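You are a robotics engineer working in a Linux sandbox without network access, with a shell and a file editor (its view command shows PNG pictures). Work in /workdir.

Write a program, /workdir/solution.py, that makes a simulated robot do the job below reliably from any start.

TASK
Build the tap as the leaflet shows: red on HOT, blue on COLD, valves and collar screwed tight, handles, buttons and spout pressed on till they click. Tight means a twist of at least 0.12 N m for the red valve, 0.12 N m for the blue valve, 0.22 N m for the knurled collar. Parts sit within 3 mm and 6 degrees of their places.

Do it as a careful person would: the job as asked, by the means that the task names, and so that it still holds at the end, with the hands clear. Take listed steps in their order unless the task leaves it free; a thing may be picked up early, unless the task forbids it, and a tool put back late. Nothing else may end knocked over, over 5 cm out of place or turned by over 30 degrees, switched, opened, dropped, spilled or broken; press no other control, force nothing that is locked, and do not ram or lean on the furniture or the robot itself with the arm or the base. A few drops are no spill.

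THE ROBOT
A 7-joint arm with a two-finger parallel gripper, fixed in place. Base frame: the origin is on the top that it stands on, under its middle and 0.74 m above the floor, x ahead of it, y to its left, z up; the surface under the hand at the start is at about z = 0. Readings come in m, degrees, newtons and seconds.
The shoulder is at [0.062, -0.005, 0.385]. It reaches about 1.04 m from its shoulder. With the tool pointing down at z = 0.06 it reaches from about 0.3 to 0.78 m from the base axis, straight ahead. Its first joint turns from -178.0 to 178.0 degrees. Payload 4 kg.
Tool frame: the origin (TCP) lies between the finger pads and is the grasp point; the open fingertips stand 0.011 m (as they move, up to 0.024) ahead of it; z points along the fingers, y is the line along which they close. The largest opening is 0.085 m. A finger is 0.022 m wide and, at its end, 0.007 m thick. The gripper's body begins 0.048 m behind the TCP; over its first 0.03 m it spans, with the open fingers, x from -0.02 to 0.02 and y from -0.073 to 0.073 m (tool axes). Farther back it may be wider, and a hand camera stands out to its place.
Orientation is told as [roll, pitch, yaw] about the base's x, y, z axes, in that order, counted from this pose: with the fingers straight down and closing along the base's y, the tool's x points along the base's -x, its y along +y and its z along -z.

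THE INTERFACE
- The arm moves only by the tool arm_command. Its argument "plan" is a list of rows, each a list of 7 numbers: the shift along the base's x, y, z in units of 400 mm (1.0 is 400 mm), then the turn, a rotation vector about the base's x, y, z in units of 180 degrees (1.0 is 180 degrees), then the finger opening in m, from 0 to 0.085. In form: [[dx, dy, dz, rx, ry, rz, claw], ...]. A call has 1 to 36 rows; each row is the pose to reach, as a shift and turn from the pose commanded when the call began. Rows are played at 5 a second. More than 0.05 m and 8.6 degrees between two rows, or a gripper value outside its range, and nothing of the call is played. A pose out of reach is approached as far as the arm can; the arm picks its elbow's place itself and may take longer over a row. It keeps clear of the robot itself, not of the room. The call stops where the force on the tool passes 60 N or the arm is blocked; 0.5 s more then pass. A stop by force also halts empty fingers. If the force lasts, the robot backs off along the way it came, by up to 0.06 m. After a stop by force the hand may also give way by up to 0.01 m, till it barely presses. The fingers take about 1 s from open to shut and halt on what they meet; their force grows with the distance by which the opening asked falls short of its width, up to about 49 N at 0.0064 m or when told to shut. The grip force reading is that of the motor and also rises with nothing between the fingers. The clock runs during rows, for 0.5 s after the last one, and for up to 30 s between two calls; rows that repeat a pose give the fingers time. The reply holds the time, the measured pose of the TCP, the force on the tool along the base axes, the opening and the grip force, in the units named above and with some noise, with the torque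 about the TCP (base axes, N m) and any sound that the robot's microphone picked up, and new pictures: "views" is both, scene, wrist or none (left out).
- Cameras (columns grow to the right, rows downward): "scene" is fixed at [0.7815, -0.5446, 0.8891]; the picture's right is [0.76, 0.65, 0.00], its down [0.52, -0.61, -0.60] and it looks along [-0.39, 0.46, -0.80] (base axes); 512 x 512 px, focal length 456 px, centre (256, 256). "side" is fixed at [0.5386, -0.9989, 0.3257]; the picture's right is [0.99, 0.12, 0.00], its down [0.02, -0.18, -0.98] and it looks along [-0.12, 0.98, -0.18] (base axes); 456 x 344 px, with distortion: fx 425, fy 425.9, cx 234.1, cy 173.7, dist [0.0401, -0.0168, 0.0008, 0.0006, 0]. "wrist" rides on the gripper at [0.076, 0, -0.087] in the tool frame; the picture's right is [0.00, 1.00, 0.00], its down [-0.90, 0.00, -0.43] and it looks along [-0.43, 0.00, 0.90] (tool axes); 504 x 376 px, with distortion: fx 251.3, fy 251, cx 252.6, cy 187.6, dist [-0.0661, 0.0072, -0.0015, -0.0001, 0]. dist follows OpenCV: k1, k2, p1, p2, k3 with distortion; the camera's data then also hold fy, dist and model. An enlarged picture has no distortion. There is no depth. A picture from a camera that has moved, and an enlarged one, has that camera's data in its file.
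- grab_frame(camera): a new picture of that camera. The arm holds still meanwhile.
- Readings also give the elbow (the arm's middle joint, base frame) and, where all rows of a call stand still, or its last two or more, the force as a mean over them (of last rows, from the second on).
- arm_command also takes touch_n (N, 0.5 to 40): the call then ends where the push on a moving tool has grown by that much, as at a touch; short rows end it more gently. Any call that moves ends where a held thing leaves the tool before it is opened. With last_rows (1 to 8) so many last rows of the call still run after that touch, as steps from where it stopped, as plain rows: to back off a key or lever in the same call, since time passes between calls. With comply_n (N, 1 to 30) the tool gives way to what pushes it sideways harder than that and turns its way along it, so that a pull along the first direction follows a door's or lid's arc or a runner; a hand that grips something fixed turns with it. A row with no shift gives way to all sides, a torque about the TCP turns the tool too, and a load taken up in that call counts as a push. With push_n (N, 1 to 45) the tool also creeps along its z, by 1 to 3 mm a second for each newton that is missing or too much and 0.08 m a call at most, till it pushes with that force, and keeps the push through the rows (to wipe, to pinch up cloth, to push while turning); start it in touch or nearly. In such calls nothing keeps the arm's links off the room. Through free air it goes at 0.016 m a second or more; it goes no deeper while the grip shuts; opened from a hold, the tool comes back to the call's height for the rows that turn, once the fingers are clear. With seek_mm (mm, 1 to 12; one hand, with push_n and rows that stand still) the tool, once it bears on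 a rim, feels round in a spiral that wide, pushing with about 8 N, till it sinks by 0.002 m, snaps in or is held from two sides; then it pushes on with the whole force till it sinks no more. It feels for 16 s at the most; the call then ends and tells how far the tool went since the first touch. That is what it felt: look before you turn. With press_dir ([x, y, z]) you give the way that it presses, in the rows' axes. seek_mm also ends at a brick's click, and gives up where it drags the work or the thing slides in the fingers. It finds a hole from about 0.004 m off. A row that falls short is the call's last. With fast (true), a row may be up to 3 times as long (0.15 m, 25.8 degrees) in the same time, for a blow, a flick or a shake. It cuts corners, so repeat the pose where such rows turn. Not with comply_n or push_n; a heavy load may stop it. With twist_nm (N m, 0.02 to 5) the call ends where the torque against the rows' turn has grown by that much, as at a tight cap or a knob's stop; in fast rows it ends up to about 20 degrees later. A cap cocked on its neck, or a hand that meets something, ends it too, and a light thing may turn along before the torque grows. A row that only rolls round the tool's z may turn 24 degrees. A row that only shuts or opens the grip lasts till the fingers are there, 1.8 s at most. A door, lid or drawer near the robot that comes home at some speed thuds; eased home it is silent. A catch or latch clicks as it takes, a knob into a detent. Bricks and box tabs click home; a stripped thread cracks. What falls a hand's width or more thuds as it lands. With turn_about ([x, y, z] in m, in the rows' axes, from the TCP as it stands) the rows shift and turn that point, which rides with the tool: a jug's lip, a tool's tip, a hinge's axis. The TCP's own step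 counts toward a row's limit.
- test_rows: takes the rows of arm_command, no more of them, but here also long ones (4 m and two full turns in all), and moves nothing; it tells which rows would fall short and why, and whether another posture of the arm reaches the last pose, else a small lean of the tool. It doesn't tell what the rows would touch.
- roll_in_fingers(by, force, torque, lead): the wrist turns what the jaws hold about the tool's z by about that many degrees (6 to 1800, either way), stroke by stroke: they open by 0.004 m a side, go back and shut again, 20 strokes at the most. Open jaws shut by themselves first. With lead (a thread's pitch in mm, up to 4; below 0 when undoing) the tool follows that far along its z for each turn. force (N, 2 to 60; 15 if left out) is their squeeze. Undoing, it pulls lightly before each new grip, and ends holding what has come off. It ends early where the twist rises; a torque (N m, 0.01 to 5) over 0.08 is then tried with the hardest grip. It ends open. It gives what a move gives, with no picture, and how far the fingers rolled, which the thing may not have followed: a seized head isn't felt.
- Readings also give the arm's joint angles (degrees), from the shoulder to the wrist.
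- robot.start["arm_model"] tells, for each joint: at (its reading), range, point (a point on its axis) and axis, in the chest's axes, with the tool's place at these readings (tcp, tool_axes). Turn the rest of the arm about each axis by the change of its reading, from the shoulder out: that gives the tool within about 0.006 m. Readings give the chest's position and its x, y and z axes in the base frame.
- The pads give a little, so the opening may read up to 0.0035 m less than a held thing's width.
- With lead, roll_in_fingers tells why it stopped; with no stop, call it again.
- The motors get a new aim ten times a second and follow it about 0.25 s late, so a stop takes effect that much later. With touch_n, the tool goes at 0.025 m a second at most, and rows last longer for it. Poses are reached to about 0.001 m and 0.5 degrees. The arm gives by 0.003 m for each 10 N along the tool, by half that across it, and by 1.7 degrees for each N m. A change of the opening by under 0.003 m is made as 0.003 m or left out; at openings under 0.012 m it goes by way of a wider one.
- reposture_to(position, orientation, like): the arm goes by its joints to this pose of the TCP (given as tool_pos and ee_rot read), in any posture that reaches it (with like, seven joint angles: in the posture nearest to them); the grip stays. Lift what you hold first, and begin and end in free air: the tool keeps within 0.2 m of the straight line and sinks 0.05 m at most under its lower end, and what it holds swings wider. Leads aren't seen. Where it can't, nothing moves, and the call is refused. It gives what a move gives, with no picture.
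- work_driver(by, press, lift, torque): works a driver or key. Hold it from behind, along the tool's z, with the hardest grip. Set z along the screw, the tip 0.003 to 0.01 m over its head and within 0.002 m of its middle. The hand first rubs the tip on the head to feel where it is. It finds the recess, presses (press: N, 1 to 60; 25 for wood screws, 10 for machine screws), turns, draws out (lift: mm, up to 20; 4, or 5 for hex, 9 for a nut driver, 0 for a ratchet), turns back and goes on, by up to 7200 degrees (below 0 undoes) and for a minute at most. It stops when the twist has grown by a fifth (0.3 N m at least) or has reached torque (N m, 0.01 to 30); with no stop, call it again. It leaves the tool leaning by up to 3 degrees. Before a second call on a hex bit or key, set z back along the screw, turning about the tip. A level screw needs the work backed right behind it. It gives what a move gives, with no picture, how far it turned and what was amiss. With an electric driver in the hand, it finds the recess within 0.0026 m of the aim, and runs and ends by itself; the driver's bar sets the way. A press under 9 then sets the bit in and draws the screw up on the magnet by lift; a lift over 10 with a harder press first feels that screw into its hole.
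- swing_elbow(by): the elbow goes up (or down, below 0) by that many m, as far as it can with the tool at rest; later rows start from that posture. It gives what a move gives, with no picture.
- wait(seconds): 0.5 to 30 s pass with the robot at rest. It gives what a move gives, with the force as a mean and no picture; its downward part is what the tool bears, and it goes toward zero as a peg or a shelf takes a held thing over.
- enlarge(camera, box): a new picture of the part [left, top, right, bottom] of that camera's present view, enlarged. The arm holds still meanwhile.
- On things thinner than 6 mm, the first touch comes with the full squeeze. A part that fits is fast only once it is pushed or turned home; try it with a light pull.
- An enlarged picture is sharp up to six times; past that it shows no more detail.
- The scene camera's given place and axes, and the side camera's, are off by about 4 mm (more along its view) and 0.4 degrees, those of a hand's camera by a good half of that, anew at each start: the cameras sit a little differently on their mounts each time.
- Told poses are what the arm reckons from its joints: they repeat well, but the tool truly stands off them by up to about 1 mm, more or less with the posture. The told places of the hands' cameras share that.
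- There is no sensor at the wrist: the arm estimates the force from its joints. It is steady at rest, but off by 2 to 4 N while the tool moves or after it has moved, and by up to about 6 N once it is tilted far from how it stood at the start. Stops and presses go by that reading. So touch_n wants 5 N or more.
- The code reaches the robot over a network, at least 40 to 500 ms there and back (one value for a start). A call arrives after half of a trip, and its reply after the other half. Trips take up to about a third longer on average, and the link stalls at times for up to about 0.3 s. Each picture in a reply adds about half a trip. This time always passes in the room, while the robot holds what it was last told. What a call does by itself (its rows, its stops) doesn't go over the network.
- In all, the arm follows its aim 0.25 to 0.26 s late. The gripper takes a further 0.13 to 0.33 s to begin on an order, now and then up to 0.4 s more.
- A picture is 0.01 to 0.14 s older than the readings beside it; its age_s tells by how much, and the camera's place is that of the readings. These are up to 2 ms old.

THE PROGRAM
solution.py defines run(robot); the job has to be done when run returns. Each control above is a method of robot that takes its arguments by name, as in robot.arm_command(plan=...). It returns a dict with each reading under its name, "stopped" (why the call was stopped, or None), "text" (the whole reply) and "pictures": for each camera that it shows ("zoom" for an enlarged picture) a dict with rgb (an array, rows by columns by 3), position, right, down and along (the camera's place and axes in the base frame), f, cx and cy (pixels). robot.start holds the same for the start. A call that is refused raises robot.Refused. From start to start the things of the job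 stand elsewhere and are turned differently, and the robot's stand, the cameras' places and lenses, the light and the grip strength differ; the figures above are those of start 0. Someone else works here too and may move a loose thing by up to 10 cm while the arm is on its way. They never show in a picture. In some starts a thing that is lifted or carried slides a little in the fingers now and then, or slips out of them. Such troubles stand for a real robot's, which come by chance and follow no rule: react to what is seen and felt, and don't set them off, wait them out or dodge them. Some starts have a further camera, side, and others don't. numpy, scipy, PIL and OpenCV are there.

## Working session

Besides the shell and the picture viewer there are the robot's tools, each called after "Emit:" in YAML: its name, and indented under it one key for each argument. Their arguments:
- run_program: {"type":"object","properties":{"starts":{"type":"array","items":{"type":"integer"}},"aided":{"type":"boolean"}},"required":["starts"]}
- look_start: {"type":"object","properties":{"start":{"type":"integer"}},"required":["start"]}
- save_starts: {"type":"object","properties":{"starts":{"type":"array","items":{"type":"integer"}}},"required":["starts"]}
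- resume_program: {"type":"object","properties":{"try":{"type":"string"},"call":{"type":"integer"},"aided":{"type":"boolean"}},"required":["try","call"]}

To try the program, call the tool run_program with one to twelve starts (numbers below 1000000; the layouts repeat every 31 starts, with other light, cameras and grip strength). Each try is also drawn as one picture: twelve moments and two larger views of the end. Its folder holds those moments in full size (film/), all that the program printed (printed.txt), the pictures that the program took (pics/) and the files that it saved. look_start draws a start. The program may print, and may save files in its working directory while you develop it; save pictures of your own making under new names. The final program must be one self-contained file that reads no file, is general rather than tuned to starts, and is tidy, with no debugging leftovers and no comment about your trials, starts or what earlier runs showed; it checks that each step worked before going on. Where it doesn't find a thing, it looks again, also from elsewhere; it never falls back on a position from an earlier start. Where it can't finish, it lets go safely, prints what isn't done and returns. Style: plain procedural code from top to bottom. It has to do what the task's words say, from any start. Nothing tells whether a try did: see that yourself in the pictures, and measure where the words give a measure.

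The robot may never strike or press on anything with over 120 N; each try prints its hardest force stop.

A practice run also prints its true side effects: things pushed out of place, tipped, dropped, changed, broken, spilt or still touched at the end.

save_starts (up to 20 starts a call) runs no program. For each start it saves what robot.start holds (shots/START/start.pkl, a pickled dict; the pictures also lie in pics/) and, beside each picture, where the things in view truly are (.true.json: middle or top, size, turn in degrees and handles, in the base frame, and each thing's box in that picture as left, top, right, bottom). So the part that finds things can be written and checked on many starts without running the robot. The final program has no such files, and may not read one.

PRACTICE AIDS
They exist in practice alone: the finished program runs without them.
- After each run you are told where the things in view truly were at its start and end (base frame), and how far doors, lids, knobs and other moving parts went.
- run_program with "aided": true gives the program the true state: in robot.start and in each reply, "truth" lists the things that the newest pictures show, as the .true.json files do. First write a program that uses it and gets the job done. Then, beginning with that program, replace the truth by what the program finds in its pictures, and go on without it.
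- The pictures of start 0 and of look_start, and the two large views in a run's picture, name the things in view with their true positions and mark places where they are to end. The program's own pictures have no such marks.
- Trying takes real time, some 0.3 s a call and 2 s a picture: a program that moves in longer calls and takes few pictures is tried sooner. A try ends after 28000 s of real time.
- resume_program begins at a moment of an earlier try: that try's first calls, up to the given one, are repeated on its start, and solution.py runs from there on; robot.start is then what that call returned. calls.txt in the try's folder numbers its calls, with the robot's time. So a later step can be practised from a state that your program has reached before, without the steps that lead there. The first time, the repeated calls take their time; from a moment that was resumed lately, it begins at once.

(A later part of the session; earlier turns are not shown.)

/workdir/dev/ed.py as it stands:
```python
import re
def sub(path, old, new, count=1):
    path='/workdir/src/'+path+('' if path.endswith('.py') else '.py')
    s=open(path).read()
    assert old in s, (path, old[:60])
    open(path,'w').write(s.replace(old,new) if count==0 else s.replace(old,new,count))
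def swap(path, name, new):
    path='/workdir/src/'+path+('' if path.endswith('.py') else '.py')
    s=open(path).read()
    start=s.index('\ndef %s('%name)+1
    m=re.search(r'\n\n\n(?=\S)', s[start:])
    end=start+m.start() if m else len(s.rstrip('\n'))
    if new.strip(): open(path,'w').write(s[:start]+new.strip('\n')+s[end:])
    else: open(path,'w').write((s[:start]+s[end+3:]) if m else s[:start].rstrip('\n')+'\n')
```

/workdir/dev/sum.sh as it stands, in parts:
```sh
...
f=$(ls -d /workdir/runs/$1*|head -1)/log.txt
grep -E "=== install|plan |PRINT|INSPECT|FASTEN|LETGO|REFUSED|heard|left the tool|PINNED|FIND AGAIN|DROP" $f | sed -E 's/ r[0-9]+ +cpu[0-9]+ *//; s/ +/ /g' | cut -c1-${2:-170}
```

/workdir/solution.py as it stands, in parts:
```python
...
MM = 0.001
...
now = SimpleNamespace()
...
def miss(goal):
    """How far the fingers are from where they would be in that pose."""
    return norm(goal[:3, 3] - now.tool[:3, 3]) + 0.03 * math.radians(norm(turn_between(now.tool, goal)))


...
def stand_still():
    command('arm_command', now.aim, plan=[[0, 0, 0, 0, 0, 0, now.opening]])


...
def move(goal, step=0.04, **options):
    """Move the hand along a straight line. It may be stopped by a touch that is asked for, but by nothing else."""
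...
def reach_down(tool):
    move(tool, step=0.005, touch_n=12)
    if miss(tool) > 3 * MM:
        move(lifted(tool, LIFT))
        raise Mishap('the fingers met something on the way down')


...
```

```bash
cd /workdir && for r in 045_start76 045_start96; do echo "##### $r"; grep -n -B22 -A8 "met something" runs/$r/log.txt | sed -E 's/ r[0-9]+ +cpu[0-9]+ *//; s/ +/ /g' | cut -c1-260; done
```

```text
##### 045_start76
631-[ 700 c260] fit #198 c260 edges 0.68 moved [-0. 0.2 0. ] [0. 0. 0.]
632-[ 700 c260] fit #199 c260 edges 0.76 moved [-0.4 0.3 -0.9] [-0. -0.1 -0.1]
633-[ 700 c260] like wrist red handle on HOT 0.76 (-89.7 0.2 92.9 | yaw -0.1 tilt 0.5)
634-[ 700 c260] fit #200 c260 edges 0.74 moved [-0.5 0.2 -3.5] [-0.1 -0. -0.1]
635-[ 700 c260] like wrist red handle on HOT 0.74 (-89.9 0.2 93.2 | yaw -0.1 tilt 0.4)
636-[ 700 c260] fit #201 c260 edges 0.77 moved [-0.2 0.5 1.7] [ 0. -0.3 -0.1]
637-[ 700 c260] like wrist red handle on HOT 0.77 (-89.5 0.2 92.5 | yaw -0.1 tilt 0.6)
638-[ 700 c260] INSPECT red handle on HOT (-89.6 -0.0 92.5 | yaw -0.1 tilt 0.6)
639-[ 700 c260] === end red handle on HOT True
640-[ 700 c260] === install blue handle on COLD
641-[ 700 c260] plan blue handle on COLD tool (336.9 16.3 26.5 | yaw -40.8 tilt 15.1) camup 0.26 width 0.058 open 0.07400000000000001 J [ 34. 74. 0. 39. 9. 54. -35.] 
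642-[ 702 c261] . arm_c 1 (-89.8 -0.9 166.3 | yaw 180.0 tilt 0.4) w74.1 F [-1.7 0.2 -0.4] J [ 15 31 4 119 -4 31 -143] 
643-[ 702 c261] route 2 0.02
644-[ 706 c262] . repos 0 (149.8 -35.3 145.2 | yaw -108.6 tilt 7.0) w74.1 F [-0.2 0.7 0.7] J [ 26 51 3 78 1 45 -88] 
645-[ 710 c263] . repos 0 (336.4 17.9 121.3 | yaw -40.5 tilt 15.2) w74.1 F [-0.6 0.1 0.7] J [ 34 71 0 39 9 58 -34] 
646-[ 711 c264] . arm_c 1 (338.4 16.1 84.2 | yaw -40.7 tilt 15.5) w74.1 F [-1.4 -0.3 2.3] J [ 34 74 0 39 9 54 -34] 
647-[ 711 c265] look [1.5 3.2 5.7] [-0.46 0.27 -0.01]
648-[ 711 c265] fit #202 c265 edges 0.68 moved [-0.1 0.2 -0. ] [ 0.2 -0.2 -0.1]
649-[ 711 c265] like wrist blue handle on COLD 0.68 (340.2 13.7 0.2 | yaw -40.8 tilt 0.3)
650-[ 713 c266] . arm_c 1 (337.8 16.0 56.1 | yaw -40.7 tilt 15.5) w74.1 F [0.1 1.5 2.5] J [ 34 76 0 39 9 52 -35] 
651-[ 715 c267] . arm_c 6 (335.6 15.5 23.8 | yaw -40.7 tilt 15.2) w74.1 F [0. 0.1 3. ] J [ 34 79 0 39 9 50 -35] {'touch_n': 12} 
652-[ 716 c268] . arm_c 2 (337.8 15.3 82.6 | yaw -41.2 tilt 15.2) w74.1 F [0. 0.8 0.9] J [ 34 74 0 39 9 54 -35] 
653:[ 716 c268] PRINT blue handle on COLD: the fingers met something on the way down
654-[ 716 c268] plan blue handle on COLD tool (337.6 15.8 26.5 | yaw -40.9 tilt 15.1) camup 0.26 width 0.058 open 0.07400000000000001 J [ 34. 74. 0. 39. 9. 54. -34.] 
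655-[ 717 c269] . arm_c 1 (337.2 16.3 80.6 | yaw -41.1 tilt 14.8) w74.1 F [-0.7 -0.1 0.6] J [ 34 74 0 38 8 55 -34] 
656-[ 717 c270] look [1.2 2.2 0.9] [-0.2 0.03 0.09]
657-[ 717 c270] fit #203 c270 edges 0.68 moved [-0.2 -0.3 0. ] [ 0. -0. -0.]
658-[ 717 c270] like wrist blue handle on COLD 0.68 (339.9 13.6 0.2 | yaw -40.8 tilt 0.3)
659-[ 719 c271] . arm_c 1 (338.9 16.0 58.5 | yaw -41.2 tilt 14.9) w74.1 F [0.8 0.4 1.1] J [ 34 76 0 38 8 54 -35] 
660-[ 720 c272] . arm_c 1 (337.3 15.9 56.3 | yaw -41.2 tilt 14.7) w74.1 F [ 0.6 0.5 -1.2] J [ 34 76 0 38 8 54 -35] 
661-[ 722 c273] . arm_c 6 (336.8 15.5 25.3 | yaw -41.2 tilt 14.7) w74.1 F [-1.2 0.1 1.6] J [ 34 79 1 37 8 52 -35] {'touch_n': 12} 
##### 045_start96
658-[ 742 c287] fit #185 c287 edges 0.55 moved [-0.7 0.9 -0. ] [0. 0. 0.]
659-[ 742 c287] fit #186 c287 edges 0.74 moved [-0.9 0.9 -1.8] [-0.2 -0.3 -0. ]
660-[ 742 c287] like wrist blue handle on COLD 0.74 (90.1 0.6 92.6 | yaw -90.0 tilt 0.8)
661-[ 742 c287] fit #187 c287 edges 0.73 moved [-1.1 1. -4.4] [-0. -0.1 -0.1]
662-[ 742 c287] like wrist blue handle on COLD 0.73 (90.0 0.9 93.1 | yaw -90.0 tilt 0.6)
663-[ 742 c287] fit #188 c287 edges 0.74 moved [-0.8 0.7 0.7] [-0.4 -0.3 -0.1]
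664-[ 742 c287] like wrist blue handle on COLD 0.74 (90.0 0.3 92.2 | yaw -90.0 tilt 1.0)
665-[ 742 c287] INSPECT blue handle on COLD (90.0 -0.8 92.2 | yaw -90.0 tilt 1.0)
666-[ 742 c287] === end blue handle on COLD True
667-[ 742 c287] === install red button on HOT
668-[ 742 c287] plan red button on HOT tool (267.1 46.9 31.1 | yaw 90.8 tilt 15.0) camup -0.26 width 0.019 open 0.035 J [35. 72. 0. 43. 17. 63. 93.] 
669-[ 745 c288] . arm_c 1 (90.2 -0.2 166.5 | yaw 90.4 tilt 0.2) w35.3 F [-0.2 -0.3 0.7] J [ 17 47 -2 81 1 52 115] 
670-[ 745 c288] route 2 0.02
671-[ 748 c289] . repos 0 (267.0 47.7 125.9 | yaw 90.6 tilt 15.2) w35.3 F [ 2. -0.8 2.1] J [35 69 0 42 16 67 94] 
672-[ 749 c290] . arm_c 1 (268.5 46.6 88.7 | yaw 90.5 tilt 15.3) w35.3 F [ 0.3 -0.5 2.1] J [35 72 0 43 17 63 93] 
673-[ 749 c291] look [-2.6 -1.9 1.6] [ 0.16 -0.24 -0.23]
674-[ 749 c291] fit #189 c291 edges 0.86 moved [0.1 0.2 0.3] [-0.4 -0.5 0.1]
675-[ 749 c291] like wrist red button on HOT 0.86 (268.3 45.5 0.2 | yaw -50.1 tilt 0.5)
676-[ 749 c291] letter (130, np.float32(0.9697215))
677-[ 751 c292] . arm_c 1 (268.0 49.4 61.4 | yaw 91.1 tilt 15.3) w35.3 F [ 1. -0.1 2. ] J [35 74 0 43 17 61 92] 
678-[ 753 c293] . arm_c 6 (266.9 49.6 28.4 | yaw 91.2 tilt 15.6) w35.3 F [-0.3 -0.9 2.5] J [35 77 0 42 18 60 92] {'touch_n': 12} 
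679-[ 755 c294] . arm_c 2 (267.7 48.6 86.6 | yaw 90.6 tilt 15.3) w35.3 F [ 0.6 -1.4 1.7] J [35 72 0 43 17 63 92] 
680:[ 755 c294] PRINT red button on HOT: the fingers met something on the way down
681-[ 755 c294] plan red button on HOT tool (268.0 48.9 31.4 | yaw 94.9 tilt 15.0) camup -0.26 width 0.019 open 0.035 J [35. 71. 0. 45. 17. 61. 97.] 
682-[ 757 c295] . arm_c 1 (268.5 49.0 85.7 | yaw 94.6 tilt 14.8) w35.3 F [-0.3 -1. 1.8] J [34 71 -2 45 18 61 96] 
683-[ 757 c296] look [-0.9 -0.2 -0.2] [-0. -0.02 -0. ]
684-[ 757 c296] fit #190 c296 edges 0.86 moved [ 0.5 -0.7 -0.5] [-0. -0.1 0.7]
685-[ 757 c296] like wrist red button on HOT 0.86 (268.0 45.9 -0.2 | yaw -102.4 tilt 0.6)
686-[ 757 c296] letter (-177, np.float32(0.9679649))
687-[ 759 c297] . arm_c 1 (269.4 48.9 63.5 | yaw 94.5 tilt 15.0) w35.3 F [ 0.4 -0.2 1.9] J [34 73 -1 45 18 59 95] 
688-[ 761 c298] . arm_c 1 (267.1 49.8 59.7 | yaw 95.1 tilt 14.8) w35.3 F [-0.3 0.3 0.6] J [34 73 -1 46 18 58 96] 
```

```bash
cd /workdir && grep -h "roll_" runs/045_start7[3-5]/log.txt | sed -E 's/ r[0-9]+ +cpu[0-9]+ *//; s/ +/ /g' | cut -c1-420
```

```text
[ 349 c134] . roll_ 0 (-90.7 1.9 97.2 | yaw -105.6 tilt 0.3) w41.6 F [-0.9 1.8 -0.3] J [ 32 44 23 113 -35 29 -44] {'by': 720, 'force': 30, 'torque': 0.35, 'lead': 1.5} >> fingers rolled: 720.0 | strokes: 5
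[ 394 c135] . roll_ 0 (-91.1 0.3 95.7 | yaw -76.0 tilt 0.4) w41.3 F [-1. 0.7 -1.3] J [ 24 43 12 113 -20 25 -28] {'by': 720, 'force': 30, 'torque': 0.35, 'lead': 1.5} >> fingers rolled: 380.0 | strokes: 5 | stopped: the twist at the wrist rose to the torque asked for
[ 407 c136] . roll_ 0 (-91.2 0.7 95.7 | yaw -76.1 tilt 0.2) w36.0 F [-2.6 0. -0.9] J [ 25 43 12 113 -20 25 -29] {'by': 90, 'force': 30, 'torque': 0.35, 'lead': 1.5} >> fingers rolled: 1.0 | strokes: 2 | stopped: the twist at the wrist rose to the torque asked for
[ 530 c171] . roll_ 0 (89.0 -0.3 100.0 | yaw -122.6 tilt 0.7) w41.3 F [-2.4 0.5 -0.6] J [ 33 56 16 77 -19 49 -89] {'by': 720, 'force': 30, 'torque': 0.35, 'lead': 1.5} >> fingers rolled: 720.0 | strokes: 6
[ 574 c172] . roll_ 0 (88.8 -0.4 98.9 | yaw -92.1 tilt 0.7) w41.3 F [ 0.7 1.5 -1.8] J [ 30 56 11 77 -12 47 -63] {'by': 720, 'force': 30, 'torque': 0.35, 'lead': 1.5} >> fingers rolled: 360.0 | strokes: 5 | stopped: the twist at the wrist rose to the torque asked for
[ 587 c173] . roll_ 0 (88.8 -0.4 98.8 | yaw -91.8 tilt 0.7) w36.0 F [-0.8 1.2 -3.2] J [ 30 56 11 77 -12 48 -62] {'by': 90, 'force': 30, 'torque': 0.35, 'lead': 1.5} >> fingers rolled: 0.0 | strokes: 2 | stopped: the twist at the wrist rose to the torque asked for
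[1054 c392] . roll_ 0 (-0.8 0.5 105.9 | yaw -90.0 tilt 0.4) w63.7 F [-0.6 1.2 -0.1] J [ 27 48 9 96 -11 38 -57] {'by': 720, 'force': 30, 'torque': 0.45, 'lead': 1.5} >> fingers rolled: 720.0 | strokes: 6
[1097 c393] . roll_ 0 (-1.0 0.0 104.0 | yaw -80.6 tilt 0.4) w63.3 F [-2.3 1.1 -0.2] J [ 27 48 8 96 -11 38 -48] {'by': 720, 'force': 30, 'torque': 0.45, 'lead': 1.5} >> fingers rolled: 333.0 | strokes: 5 | stopped: the twist at the wrist rose to the torque asked for
[1110 c394] . roll_ 0 (-1.0 0.3 103.8 | yaw -82.2 tilt 0.4) w61.9 F [-0.1 -0.2 -1.1] J [ 27 48 9 96 -11 38 -49] {'by': 90, 'force': 30, 'torque': 0.45, 'lead': 1.5} >> fingers rolled: 0.0 | strokes: 2 | stopped: the twist at the wrist rose to the torque asked for
[ 217 c82 ] . roll_ 0 (-90.1 1.9 99.7 | yaw -42.8 tilt 0.2) w41.0 F [ 2.2 -0.2 -0.5] J [ 31 48 9 96 -12 36 -57] {'by': 720, 'force': 30, 'torque': 0.35, 'lead': 1.5} >> fingers rolled: 720.0 | strokes: 6
[ 261 c83 ] . roll_ 0 (-90.0 1.4 98.5 | yaw -15.4 tilt 0.7) w41.0 F [ 0.1 -1.6 -1.3] J [ 27 48 4 97 -6 34 -35] {'by': 720, 'force': 30, 'torque': 0.35, 'lead': 1.5} >> fingers rolled: 386.0 | strokes: 5 | stopped: the twist at the wrist rose to the torque asked for
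[ 274 c84 ] . roll_ 0 (-89.8 1.4 98.5 | yaw -16.2 tilt 0.6) w36.5 F [ 1. 0.6 -1.1] J [ 28 48 4 97 -6 34 -36] {'by': 90, 'force': 30, 'torque': 0.35, 'lead': 1.5} >> fingers rolled: 1.0 | strokes: 2 | stopped: the twist at the wrist rose to the torque asked for
[ 430 c135] . roll_ 0 (90.3 1.1 99.1 | yaw -73.6 tilt 0.3) w41.4 F [ 0.6 -0.4 -0.3] J [ 22 66 11 52 -12 63 -86] {'by': 720, 'force': 30, 'torque': 0.35, 'lead': 1.5} >> fingers rolled: 720.0 | strokes: 5
[ 472 c136] . roll_ 0 (90.8 0.5 97.1 | yaw -19.7 tilt 0.3) w41.0 F [ 0.7 0. -0.6] J [ 19 66 2 52 -3 62 -36] {'by': 720, 'force': 30, 'torque': 0.35, 'lead': 1.5} >> fingers rolled: 350.0 | strokes: 4 | stopped: the twist at the wrist rose to the torque asked for
[ 487 c137] . roll_ 0 (90.7 0.4 97.3 | yaw -45.7 tilt 0.4) w41.0 F [ 1.6 -0.5 0.3] J [ 21 66 8 52 -8 62 -60] {'by': 90, 'force': 30, 'torque': 0.35, 'lead': 1.5} >> fingers rolled: 16.0 | strokes: 2 | stopped: the twist at the wrist rose to the torque asked for
[ 886 c351] . roll_ 0 (0.7 0.7 105.8 | yaw -60.4 tilt 0.7) w63.8 F [ 1.6 -0.8 0.2] J [ 26 55 11 77 -13 49 -72] {'by': 720, 'force': 30, 'torque': 0.45, 'lead': 1.5} >> fingers rolled: 720.0 | strokes: 6
[ 931 c352] . roll_ 0 (0.0 1.0 104.2 | yaw -12.5 tilt 1.3) w63.8 F [ 1.4 -1.2 -1. ] J [ 21 56 1 76 -2 49 -31] {'by': 720, 'force': 30, 'torque': 0.45, 'lead': 1.5} >> fingers rolled: 354.0 | strokes: 5 | stopped: the twist at the wrist rose to the torque asked for
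[ 944 c353] . roll_ 0 (0.0 1.2 104.2 | yaw -13.2 tilt 1.1) w63.1 F [ 0.4 -1.1 -1. ] J [ 22 56 1 76 -2 50 -32] {'by': 90, 'force': 30, 'torque': 0.45, 'lead': 1.5} >> fingers rolled: 1.0 | strokes: 2 | stopped: the twist at the wrist rose to the torque asked for
[ 206 c84 ] . roll_ 0 (-89.1 -1.2 98.9 | yaw 45.1 tilt 0.7) w41.6 F [ 0.1 -2. 1.1] J [ -20 69 34 52 -33 67 -132] {'by': 720, 'force': 30, 'torque': 0.35, 'lead': 1.5} >> fingers rolled: 720.0 | strokes: 5
[ 247 c85 ] . roll_ 0 (-89.0 -0.0 97.9 | yaw 96.7 tilt 0.6) w41.1 F [ 0.9 -0.7 -0.1] J [-24 67 23 52 -23 64 -85] {'by': 720, 'force': 30, 'torque': 0.35, 'lead': 1.5} >> fingers rolled: 352.0 | strokes: 4 | stopped: the twist at the wrist rose to the torque asked for
[ 261 c86 ] . roll_ 0 (-89.0 -0.5 98.2 | yaw 73.4 tilt 0.6) w41.1 F [-1.5 -1.3 -0.3] J [ -22 68 28 52 -28 66 -106] {'by': 90, 'force': 30, 'torque': 0.35, 'lead': 1.5} >> fingers rolled: 22.0 | strokes: 2 | stopped: the twist at the wrist rose to the torque asked for
[ 384 c121] . roll_ 0 (91.3 -0.5 101.7 | yaw 134.1 tilt 0.7) w41.1 F [-0.3 -0.9 -0.6] J [-19 48 14 98 -19 36 -47] {'by': 720, 'force': 30, 'torque': 0.35, 'lead': 1.5} >> fingers rolled: 720.0 | strokes: 6
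[ 428 c122] . roll_ 0 (90.9 -0.3 101.1 | yaw 164.0 tilt 1.2) w41.1 F [-0.8 -1.7 0. ] J [-23 47 9 99 -13 34 -22] {'by': 720, 'force': 30, 'torque': 0.35, 'lead': 1.5} >> fingers rolled: 359.0 | strokes: 5 | stopped: the twist at the wrist rose to the torque asked for
[ 440 c123] . roll_ 0 (91.1 -0.4 101.1 | yaw 163.9 tilt 1.0) w35.9 F [-0.9 -1. -0.3] J [-22 47 9 99 -13 34 -22] {'by': 90, 'force': 30, 'torque': 0.35, 'lead': 1.5} >> fingers rolled: 1.0 | strokes: 2 | stopped: the twist at the wrist rose to the torque asked for
[ 860 c348] . roll_ 0 (0.9 -0.5 105.9 | yaw 134.8 tilt 0.7) w61.9 F [-1.2 -0.5 -0.9] J [-19 56 22 78 -25 51 -42] {'by': 720, 'force': 30, 'torque': 0.45, 'lead': 1.5} >> fingers rolled: 720.0 | strokes: 5
[ 904 c349] . roll_ 0 (1.3 -0.7 105.2 | yaw -165.3 tilt 0.6) w61.9 F [-1.1 -0.9 -0.8] J [-28 55 6 77 -6 49 4] {'by': 720, 'force': 30, 'torque': 0.45, 'lead': 1.5} >> fingers rolled: 348.0 | strokes: 5 | stopped: the twist at the wrist rose to the torque asked for
[ 917 c350] . roll_ 0 (1.5 -0.7 105.0 | yaw -165.9 tilt 0.7) w61.9 F [-0.3 -0.9 0.2] J [-27 55 6 77 -6 49 4] {'by': 90, 'force': 30, 'torque': 0.45, 'lead': 1.5} >> fingers rolled: 1.0 | strokes: 2 | stopped: the twist at the wrist rose to the torque asked for
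```

```bash
cd /workdir && cat > /tmp/e2.py <<'EOF'
exec(open('/workdir/dev/ed.py').read())
sub('g_job', """    move(tool, step=0.005, touch_n=12)
    if miss(tool) > 3 * MM:
""", """    move(tool, step=0.005, touch_n=12)
    if miss(tool) > 3 * MM and not now.stop:
        stand_still()
    if miss(tool) > 3 * MM:
""")
EOF
python /tmp/e2.py && cp -r src old/src_046 && cat src/*.py > solution.py && python -m py_compile solution.py && wc solution.py && md5sum solution.py && grep -nE "open\(|pickle|import os|truth|debug|TODO|start [0-9]|trial" solution.py; grep -n "#" solution.py
```

```text
 1890 11453 87446 solution.py
d3dc9b14a49e9caae26b3911dfde1026  solution.py
21:# ---------------------------------------------------------------- poses
76:# ---------------------------------------------------------------- shapes
226:# ---------------------------------------------------------------- pictures
513:# ---------------------------------------------------------------- things
626:# ---------------------------------------------------------------- the arm
1013:# ---------------------------------------------------------------- finding
1295:# ---------------------------------------------------------------- choosing grips
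1506:# ---------------------------------------------------------------- handling a part
1850:# ---------------------------------------------------------------- the job
```

Emit:
run_program:
  starts: [16,17,18,19,20,21,22,23,24,25,26,27]
  aided: false

```text
start 16: the program ran to its end; ended at 916 s after 375 calls; force stops 0; side effects: none; picture: runs/046_start16/film.png
truly, at the start (base frame, m): valve shroud middle [0.579, 0.326, 0.01], turned -111.0 degrees; valve shroud middle [0.781, 0.459, 0.01], turned 21.0 degrees; white spout liner middle [0.293, 0.154, 0.016], turned -20.0 degrees; red valve middle [0.592, -0.073, 0.012], turned 147.0 degrees; red cross handle middle [0.454, 0.23, 0.011], turned -99.0 degrees; red index button middle [0.709, 0.181, 0.008], turned 115.0 degrees; blue valve middle [0.507, -0.087, 0.012], turned -157.0 degrees; blue cross handle middle [0.612, 0.089, 0.011], turned 57.0 degrees; blue index button middle [0.592, 0.158, 0.008], turned 157.0 degrees; knurled collar middle [0.666, 0.365, 0.012], turned 80.0 degrees; swan neck spout middle [0.313, -0.031, 0.081], turned 45.0 degrees; leaflet middle [0.288, 0.353, 0.133], turned 43.0 degrees
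truly, at the end (base frame, m): valve shroud middle [0.552, 0.212, 0.08], turned -105.0 degrees; valve shroud middle [0.425, 0.084, 0.08], turned 93.0 degrees; white spout liner middle [0.488, 0.149, 0.075], turned -1.0 degrees; red valve middle [0.424, 0.085, 0.078], turned -177.0 degrees; red cross handle middle [0.424, 0.085, 0.104], turned -135.0 degrees; red index button middle [0.424, 0.085, 0.118], turned -134.0 degrees; blue valve middle [0.552, 0.212, 0.078], turned 165.0 degrees; blue cross handle middle [0.552, 0.212, 0.104], turned 45.0 degrees; blue index button middle [0.552, 0.212, 0.118], turned 44.0 degrees; knurled collar middle [0.488, 0.148, 0.083], turned 118.0 degrees; swan neck spout middle [0.523, 0.113, 0.131], turned 45.0 degrees; leaflet middle [0.288, 0.353, 0.133], turned 43.0 degrees
The tap is built.

start 17: the program ran to its end; ended at 923 s after 369 calls; force stops 0; side effects: none; picture: runs/046_start17/film.png
truly, at the start (base frame, m): valve shroud middle [0.572, 0.279, 0.01], turned 75.0 degrees; valve shroud middle [0.456, 0.295, 0.01], turned -176.0 degrees; white spout liner middle [0.696, 0.022, 0.016], turned -32.0 degrees; red valve middle [0.426, 0.138, 0.012], turned 62.0 degrees; red cross handle middle [0.788, 0.267, 0.011], turned -26.0 degrees; red index button middle [0.344, 0.34, 0.008], turned -74.0 degrees; blue valve middle [0.364, -0.002, 0.012], turned 94.0 degrees; blue cross handle middle [0.613, 0.093, 0.011], turned -35.0 degrees; blue index button middle [0.832, 0.078, 0.008], turned -138.0 degrees; knurled collar middle [0.727, 0.1, 0.012], turned -173.0 degrees; swan neck spout middle [0.25, 0.207, 0.081], turned 0.0 degrees; leaflet middle [0.506, 0.478, 0.133], turned 0.0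 degrees
truly, at the end (base frame, m): valve shroud middle [0.59, 0.21, 0.08], turned 76.0 degrees; valve shroud middle [0.41, 0.21, 0.08], turned -164.0 degrees; white spout liner middle [0.501, 0.21, 0.076], turned -34.0 degrees; red valve middle [0.41, 0.21, 0.078], turned 179.0 degrees; red cross handle middle [0.41, 0.21, 0.104], turned 0.0 degrees; red index button middle [0.41, 0.21, 0.118], turned 1.0 degrees; blue valve middle [0.59, 0.21, 0.078], turned 135.0 degrees; blue cross handle middle [0.59, 0.21, 0.104], turned 0.0 degrees; blue index button middle [0.59, 0.21, 0.118], turned 0.0 degrees; knurled collar middle [0.5, 0.21, 0.083], turned 166.0 degrees; swan neck spout middle [0.5, 0.16, 0.131], turned 0.0 degrees; leaflet middle [0.506, 0.478, 0.133], turned 0.0 degrees
The tap is built.

start 18: the program ran to its end; ended at 1059 s after 434 calls; force stops 0; side effects: none; picture: runs/046_start18/film.png
truly, at the start (base frame, m): valve shroud middle [0.503, 0.459, 0.01], turned 86.0 degrees; valve shroud middle [0.372, 0.402, 0.01], turned 20.0 degrees; white spout liner middle [0.498, 0.162, 0.016], turned -142.0 degrees; red valve middle [0.247, 0.392, 0.012], turned 148.0 degrees; red cross handle middle [0.721, 0.062, 0.011], turned -43.0 degrees; red index button middle [0.479, 0.11, 0.008], turned 149.0 degrees; blue valve middle [0.398, 0.209, 0.012], turned -107.0 degrees; blue cross handle middle [0.653, 0.248, 0.011], turned -71.0 degrees; blue index button middle [0.776, 0.201, 0.008], turned -167.0 degrees; knurled collar middle [0.57, 0.149, 0.012], turned 49.0 degrees; swan neck spout middle [0.15, 0.307, 0.081], turned 0.0 degrees
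truly, at the end (base frame, m): valve shroud middle [0.49, 0.31, 0.08], turned 88.0 degrees; valve shroud middle [0.31, 0.31, 0.08], turned -9.0 degrees; white spout liner middle [0.4, 0.31, 0.075], turned -112.0 degrees; red valve middle [0.31, 0.31, 0.078], turned -149.0 degrees; red cross handle middle [0.31, 0.31, 0.104], turned 0.0 degrees; red index button middle [0.31, 0.31, 0.118], turned -178.0 degrees; blue valve middle [0.49, 0.31, 0.078], turned -179.0 degrees; blue cross handle middle [0.49, 0.31, 0.104], turned -91.0 degrees; blue index button middle [0.49, 0.31, 0.118], turned -1.0 degrees; knurled collar middle [0.4, 0.31, 0.083], turned 87.0 degrees; swan neck spout middle [0.4, 0.26, 0.131], turned 0.0 degrees; leaflet middle [0.362, 0.618, 0.133], turned 0.0 degrees
The tap is built.

start 19: the program ran to its end; ended at 1065 s after 399 calls; force stops 0; side effects: none; picture: runs/046_start19/film.png
truly, at the start (base frame, m): valve shroud middle [0.63, -0.246, 0.01], turned 153.0 degrees; valve shroud middle [0.279, -0.219, 0.01], turned 14.0 degrees; white spout liner middle [0.428, 0.1, 0.016], turned 81.0 degrees; red valve middle [0.516, -0.174, 0.012], turned 59.0 degrees; red cross handle middle [0.747, -0.172, 0.011], turned -30.0 degrees; red index button middle [0.617, -0.072, 0.008], turned 101.0 degrees; blue valve middle [0.438, -0.127, 0.012], turned 24.0 degrees; blue cross handle middle [0.725, -0.285, 0.011], turned 48.0 degrees; blue index button middle [0.716, -0.383, 0.008], turned 134.0 degrees; knurled collar middle [0.464, -0.272, 0.012], turned -31.0 degrees; swan neck spout middle [0.323, 0.111, 0.081], turned -45.0 degrees; leaflet middle [0.599, 0.166, 0.133], turned -44.0 degrees
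truly, at the end (base frame, m): valve shroud middle [0.439, 0.0, 0.08], turned -147.0 degrees; valve shroud middle [0.566, -0.127, 0.08], turned 103.0 degrees; white spout liner middle [0.502, -0.064, 0.076], turned 76.0 degrees; red valve middle [0.438, 0.0, 0.078], turned 150.0 degrees; red cross handle middle [0.438, 0.0, 0.104], turned -45.0 degrees; red index button middle [0.438, 0.0, 0.118], turned 133.0 degrees; blue valve middle [0.566, -0.127, 0.078], turned 31.0 degrees; blue cross handle middle [0.566, -0.127, 0.104], turned 45.0 degrees; blue index button middle [0.566, -0.127, 0.118], turned -45.0 degrees; knurled collar middle [0.502, -0.064, 0.083], turned 14.0 degrees; swan neck spout middle [0.466, -0.098, 0.131], turned -46.0 degrees; leaflet middle [0.599, 0.166, 0.133], turned -44.0 degrees
The tap is built.

start 20: the program ran to its end; ended at 923 s after 414 calls; force stops 0; side effects: none; picture: runs/046_start20/film.png
truly, at the start (base frame, m): valve shroud middle [0.415, 0.111, 0.01], turned -62.0 degrees; valve shroud middle [0.574, 0.045, 0.01], turned -162.0 degrees; white spout liner middle [0.724, 0.239, 0.016], turned -34.0 degrees; red valve middle [0.49, -0.032, 0.012], turned -82.0 degrees; red cross handle middle [0.867, 0.149, 0.011], turned -6.0 degrees; red index button middle [0.466, 0.241, 0.008], turned 113.0 degrees; blue valve middle [0.492, -0.209, 0.012], turned -83.0 degrees; blue cross handle middle [0.639, 0.349, 0.011], turned -112.0 degrees; blue index button middle [0.782, 0.249, 0.008], turned 44.0 degrees; knurled collar middle [0.643, 0.098, 0.012], turned 91.0 degrees; swan neck spout middle [0.313, -0.101, 0.081], turned 45.0 degrees; leaflet middle [0.28, 0.304, 0.133], turned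 41.0 degrees
truly, at the end (base frame, m): valve shroud middle [0.552, 0.141, 0.08], turned -56.0 degrees; valve shroud middle [0.425, 0.014, 0.08], turned -129.0 degrees; white spout liner middle [0.488, 0.078, 0.075], turned -20.0 degrees; red valve middle [0.424, 0.014, 0.078], turned 16.0 degrees; red cross handle middle [0.424, 0.014, 0.104], turned -135.0 degrees; red index button middle [0.424, 0.014, 0.118], turned 45.0 degrees; blue valve middle [0.552, 0.141, 0.078], turned 75.0 degrees; blue cross handle middle [0.552, 0.141, 0.104], turned -135.0 degrees; blue index button middle [0.552, 0.141, 0.118], turned 46.0 degrees; knurled collar middle [0.488, 0.078, 0.083], turned 105.0 degrees; swan neck spout middle [0.524, 0.043, 0.131], turned 45.0 degrees; leaflet middle [0.28, 0.304, 0.133], turned 41.0 degrees
shroud on COLD: stopped in row 3: the held thing left the tool; the commanded pose is now the measured one
shroud on COLD: it slipped out of the fingers
The tap is built.

start 21: the program ran to its end; ended at 1386 s after 519 calls; force stops 0; side effects: none; picture: runs/046_start21/film.png
truly, at the start (base frame, m): valve shroud middle [0.754, 0.221, 0.01], turned -68.0 degrees; valve shroud middle [0.606, 0.101, 0.01], turned 144.0 degrees; white spout liner middle [0.683, 0.171, 0.016], turned 165.0 degrees; red valve middle [0.5, 0.259, 0.012], turned 130.0 degrees; red cross handle middle [0.676, 0.059, 0.011], turned 127.0 degrees; red index button middle [0.636, -0.033, 0.008], turned 24.0 degrees; blue valve middle [0.318, 0.046, 0.012], turned -63.0 degrees; blue cross handle middle [0.713, 0.536, 0.011], turned 104.0 degrees; blue index button middle [0.67, 0.291, 0.008], turned -26.0 degrees; knurled collar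 middle [0.539, -0.081, 0.012], turned 78.0 degrees; swan neck spout middle [0.313, -0.03, 0.081], turned 45.0 degrees; leaflet middle [0.286, 0.373, 0.133], turned 42.0 degrees
truly, at the end (base frame, m): valve shroud middle [0.425, 0.085, 0.08], turned -9.0 degrees; valve shroud middle [0.552, 0.213, 0.08], turned -161.0 degrees; white spout liner middle [0.488, 0.149, 0.076], turned 125.0 degrees; red valve middle [0.424, 0.085, 0.078], turned 60.0 degrees; red cross handle middle [0.424, 0.085, 0.104], turned 135.0 degrees; red index button middle [0.424, 0.085, 0.118], turned 44.0 degrees; blue valve middle [0.551, 0.212, 0.078], turned -60.0 degrees; blue cross handle middle [0.551, 0.212, 0.104], turned 45.0 degrees; blue index button middle [0.551, 0.212, 0.118], turned 45.0 degrees; knurled collar middle [0.488, 0.149, 0.083], turned 122.0 degrees; swan neck spout middle [0.523, 0.113, 0.131], turned 45.0 degrees; leaflet middle [0.286, 0.373, 0.133], turned 42.0 degrees
red valve on HOT: the held thing left the tool; the commanded pose is now the measured one
red valve on HOT: it slipped out of the fingers
blue valve on COLD: stopped in row 3: the held thing left the tool; the commanded pose is now the measured one
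blue valve on COLD: it slipped out of the fingers
red handle on HOT: the held thing left the tool; the commanded pose is now the measured one
red handle on HOT: it slipped out of the fingers
The tap is built.

start 22: the program ran to its end; ended at 1048 s after 468 calls; force stops 0; side effects: none; picture: runs/046_start22/film.png
truly, at the start (base frame, m): valve shroud middle [0.25, 0.458, 0.01], turned 47.0 degrees; valve shroud middle [0.376, 0.292, 0.01], turned 61.0 degrees; white spout liner middle [0.536, 0.118, 0.016], turned 40.0 degrees; red valve middle [0.769, 0.37, 0.012], turned -12.0 degrees; red cross handle middle [0.33, 0.106, 0.011], turned 48.0 degrees; red index button middle [0.468, 0.278, 0.008], turned 82.0 degrees; blue valve middle [0.789, 0.1, 0.012], turned 10.0 degrees; blue cross handle middle [0.119, 0.25, 0.011], turned -42.0 degrees; blue index button middle [0.301, 0.193, 0.008], turned -114.0 degrees; knurled collar middle [0.237, 0.257, 0.012], turned -50.0 degrees; swan neck spout middle [0.75, 0.194, 0.081], turned -180.0 degrees; leaflet middle [0.454, -0.122, 0.133], turned -167.0 degrees
truly, at the end (base frame, m): valve shroud middle [0.411, 0.19, 0.08], turned 56.0 degrees; valve shroud middle [0.591, 0.19, 0.08], turned 34.0 degrees; white spout liner middle [0.5, 0.19, 0.076], turned 56.0 degrees; red valve middle [0.59, 0.19, 0.078], turned 60.0 degrees; red cross handle middle [0.59, 0.19, 0.104], turned 0.0 degrees; red index button middle [0.59, 0.19, 0.118], turned 0.0 degrees; blue valve middle [0.41, 0.19, 0.078], turned 0.0 degrees; blue cross handle middle [0.41, 0.19, 0.104], turned -90.0 degrees; blue index button middle [0.41, 0.19, 0.118], turned -179.0 degrees; knurled collar middle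 [0.5, 0.19, 0.083], turned -75.0 degrees; swan neck spout middle [0.5, 0.24, 0.131], turned 180.0 degrees; leaflet middle [0.454, -0.122, 0.133], turned -167.0 degrees
red valve on HOT: it is not where it was
The tap is built.

start 23: the program ran to its end; ended at 1725 s after 667 calls; force stops 0; side effects: none; picture: runs/046_start23/film.png
truly, at the start (base frame, m): valve shroud middle [0.495, -0.198, 0.01], turned -35.0 degrees; valve shroud middle [0.466, -0.131, 0.01], turned 134.0 degrees; white spout liner middle [0.699, -0.261, 0.016], turned 96.0 degrees; red valve middle [0.222, 0.013, 0.013], turned -74.0 degrees; red cross handle middle [0.588, -0.308, 0.011], turned 70.0 degrees; red index button middle [0.327, -0.212, 0.008], turned -118.0 degrees; blue valve middle [0.483, 0.084, 0.012], turned -138.0 degrees; blue cross handle middle [0.874, -0.219, 0.011], turned -139.0 degrees; blue index button middle [0.693, -0.347, 0.008], turned 107.0 degrees; knurled collar middle [0.762, -0.431, 0.012], turned 11.0 degrees; swan neck spout middle [0.323, 0.111, 0.081], turned -45.0 degrees
truly, at the end (base frame, m): valve shroud middle [0.439, -0.001, 0.08], turned -35.0 degrees; valve shroud middle [0.566, -0.128, 0.08], turned 128.0 degrees; white spout liner middle [0.502, -0.064, 0.076], turned 139.0 degrees; red valve middle [0.438, 0.0, 0.078], turned -75.0 degrees; red cross handle middle [0.438, 0.0, 0.104], turned 135.0 degrees; red index button middle [0.438, 0.0, 0.118], turned -46.0 degrees; blue valve middle [0.566, -0.127, 0.078], turned 167.0 degrees; blue cross handle middle [0.566, -0.127, 0.104], turned 135.0 degrees; blue index button middle [0.566, -0.127, 0.118], turned -46.0 degrees; knurled collar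 middle [0.502, -0.064, 0.083], turned 97.0 degrees; swan neck spout middle [0.467, -0.099, 0.131], turned -45.0 degrees; leaflet middle [0.609, 0.149, 0.133], turned -47.0 degrees
The tap is built.

start 24: the program ran to its end; ended at 1112 s after 420 calls; force stops 0; side effects: none; picture: runs/046_start24/film.png
truly, at the start (base frame, m): valve shroud middle [0.357, 0.077, 0.01], turned -64.0 degrees; valve shroud middle [0.176, 0.429, 0.01], turned -24.0 degrees; white spout liner middle [0.393, 0.567, 0.016], turned -47.0 degrees; red valve middle [0.116, 0.56, 0.012], turned 17.0 degrees; red cross handle middle [0.422, 0.447, 0.011], turned -131.0 degrees; red index button middle [0.124, 0.675, 0.008], turned -52.0 degrees; blue valve middle [0.237, 0.558, 0.012], turned 144.0 degrees; blue cross handle middle [0.321, 0.247, 0.011], turned -96.0 degrees; blue index button middle [0.237, 0.361, 0.008], turned -155.0 degrees; knurled collar middle [0.038, 0.47, 0.012], turned -87.0 degrees; swan neck spout middle [0.307, 0.75, 0.081], turned -90.0 degrees
truly, at the end (base frame, m): valve shroud middle [0.311, 0.41, 0.08], turned -72.0 degrees; valve shroud middle [0.311, 0.59, 0.08], turned -50.0 degrees; white spout liner middle [0.31, 0.5, 0.075], turned -21.0 degrees; red valve middle [0.31, 0.59, 0.078], turned 119.0 degrees; red cross handle middle [0.31, 0.59, 0.104], turned -90.0 degrees; red index button middle [0.31, 0.59, 0.118], turned -92.0 degrees; blue valve middle [0.31, 0.41, 0.078], turned 45.0 degrees; blue cross handle middle [0.31, 0.41, 0.104], turned -90.0 degrees; blue index button middle [0.31, 0.41, 0.118], turned -88.0 degrees; knurled collar middle [0.31, 0.5, 0.083], turned -138.0 degrees; swan neck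 spout middle [0.26, 0.5, 0.131], turned -91.0 degrees; leaflet middle [0.609, 0.415, 0.133], turned -99.0 degrees
blue valve on COLD: it is not where it was
spout: it sits differently in the fingers
The tap is built.

start 25: the program ran to its end; ended at 1646 s after 583 calls; force stops 0; side effects: none; picture: runs/046_start25/film.png
truly, at the start (base frame, m): valve shroud middle [0.7, 0.343, 0.01], turned -176.0 degrees; valve shroud middle [0.669, 0.053, 0.01], turned -53.0 degrees; white spout liner middle [0.801, 0.271, 0.016], turned 108.0 degrees; red valve middle [0.497, -0.012, 0.012], turned -70.0 degrees; red cross handle middle [0.492, 0.231, 0.011], turned -142.0 degrees; red index button middle [0.679, 0.459, 0.008], turned -66.0 degrees; blue valve middle [0.535, -0.124, 0.012], turned 28.0 degrees; blue cross handle middle [0.8, 0.44, 0.011], turned 33.0 degrees; blue index button middle [0.681, 0.246, 0.008], turned -61.0 degrees; knurled collar middle [0.721, 0.101, 0.012], turned -167.0 degrees; swan neck spout middle [0.349, -0.066, 0.081], turned 45.0 degrees; leaflet middle [0.382, 0.357, 0.133], turned 39.0 degrees
truly, at the end (base frame, m): valve shroud middle [0.588, 0.177, 0.08], turned 148.0 degrees; valve shroud middle [0.46, 0.049, 0.08], turned -24.0 degrees; white spout liner middle [0.524, 0.113, 0.076], turned 58.0 degrees; red valve middle [0.46, 0.05, 0.078], turned -30.0 degrees; red cross handle middle [0.46, 0.05, 0.104], turned 135.0 degrees; red index button middle [0.46, 0.05, 0.118], turned -134.0 degrees; blue valve middle [0.587, 0.177, 0.078], turned 23.0 degrees; blue cross handle middle [0.587, 0.177, 0.104], turned -46.0 degrees; blue index button middle [0.587, 0.177, 0.118], turned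 45.0 degrees; knurled collar middle [0.523, 0.113, 0.083], turned 157.0 degrees; swan neck spout middle [0.558, 0.078, 0.131], turned 45.0 degrees; leaflet middle [0.382, 0.357, 0.133], turned 39.0 degrees
red valve on HOT: stopped in row 3: the held thing left the tool; the commanded pose is now the measured one
red valve on HOT: it slipped out of the fingers
red valve on HOT: stopped in row 3: the held thing left the tool; the commanded pose is now the measured one
red valve on HOT: it slipped out of the fingers
red valve on HOT: the held thing left the tool; the commanded pose is now the measured one
red valve on HOT: it slipped out of the fingers
red valve on HOT: the held thing left the tool; the commanded pose is now the measured one
red valve on HOT: it slipped out of the fingers
red handle on HOT: it is not where it was
red handle on HOT: stopped in row 3: the held thing left the tool; the commanded pose is now the measured one
red handle on HOT: it slipped out of the fingers
The tap is built.

start 26: the program ran to its end; ended at 1179 s after 426 calls; force stops 0; side effects: none; picture: runs/046_start26/film.png
truly, at the start (base frame, m): valve shroud middle [0.456, -0.155, 0.01], turned -56.0 degrees; valve shroud middle [0.405, -0.098, 0.01], turned 102.0 degrees; white spout liner middle [0.449, 0.095, 0.016], turned 7.0 degrees; red valve middle [0.37, -0.208, 0.012], turned 94.0 degrees; red cross handle middle [0.694, -0.439, 0.011], turned -171.0 degrees; red index button middle [0.691, -0.261, 0.008], turned 35.0 degrees; blue valve middle [0.59, -0.052, 0.012], turned 18.0 degrees; blue cross handle middle [0.698, -0.064, 0.011], turned 39.0 degrees; blue index button middle [0.693, -0.323, 0.008], turned -99.0 degrees; knurled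 collar middle [0.547, -0.211, 0.012], turned 12.0 degrees; swan neck spout middle [0.323, 0.111, 0.081], turned -45.0 degrees; leaflet middle [0.754, 0.101, 0.133], turned -43.0 degrees
truly, at the end (base frame, m): valve shroud middle [0.439, -0.001, 0.08], turned -26.0 degrees; valve shroud middle [0.566, -0.128, 0.08], turned 95.0 degrees; white spout liner middle [0.502, -0.063, 0.076], turned 11.0 degrees; red valve middle [0.438, 0.0, 0.078], turned 150.0 degrees; red cross handle middle [0.438, 0.0, 0.104], turned -135.0 degrees; red index button middle [0.438, 0.0, 0.118], turned 133.0 degrees; blue valve middle [0.566, -0.127, 0.078], turned 0.0 degrees; blue cross handle middle [0.566, -0.127, 0.104], turned 45.0 degrees; blue index button middle [0.566, -0.127, 0.118], turned -44.0 degrees; knurled collar middle [0.502, -0.064, 0.083], turned 28.0 degrees; swan neck spout middle [0.467, -0.099, 0.131], turned -45.0 degrees; leaflet middle [0.754, 0.101, 0.133], turned -43.0 degrees
red valve on HOT: stopped in row 3: the held thing left the tool; the commanded pose is now the measured one
red valve on HOT: it slipped out of the fingers
red handle on HOT: it is not where it was
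The tap is built.

start 27: the program ran to its end; ended at 1056 s after 432 calls; force stops 0; side effects: none; picture: runs/046_start27/film.png
truly, at the start (base frame, m): valve shroud middle [0.774, -0.101, 0.01], turned -138.0 degrees; valve shroud middle [0.751, -0.214, 0.01], turned 157.0 degrees; white spout liner middle [0.417, 0.191, 0.016], turned 69.0 degrees; red valve middle [0.325, -0.054, 0.012], turned -96.0 degrees; red cross handle middle [0.502, -0.171, 0.011], turned 91.0 degrees; red index button middle [0.17, -0.053, 0.008], turned 60.0 degrees; blue valve middle [0.458, 0.116, 0.012], turned 137.0 degrees; blue cross handle middle [0.592, -0.264, 0.011], turned -22.0 degrees; blue index button middle [0.526, -0.362, 0.008], turned 132.0 degrees; knurled collar middle [0.318, -0.295, 0.012], turned -6.0 degrees; swan neck spout middle [0.252, 0.182, 0.081], turned -45.0 degrees; leaflet middle [0.6, 0.213, 0.133], turned -44.0 degrees
truly, at the end (base frame, m): valve shroud middle [0.495, -0.057, 0.08], turned -111.0 degrees; valve shroud middle [0.368, 0.071, 0.08], turned 123.0 degrees; white spout liner middle [0.432, 0.007, 0.076], turned 33.0 degrees; red valve middle [0.368, 0.071, 0.078], turned 0.0 degrees; red cross handle middle [0.368, 0.071, 0.104], turned 135.0 degrees; red index button middle [0.368, 0.071, 0.118], turned 136.0 degrees; blue valve middle [0.495, -0.056, 0.078], turned -165.0 degrees; blue cross handle middle [0.495, -0.056, 0.104], turned -45.0 degrees; blue index button middle [0.495, -0.056, 0.118], turned -44.0 degrees; knurled collar middle [0.431, 0.007, 0.083], turned 1.0 degrees; swan neck spout middle [0.396, -0.028, 0.131], turned -46.0 degrees; leaflet middle [0.6, 0.213, 0.133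], turned -44.0 degrees
red valve on HOT: it is not where it was
The tap is built.
```

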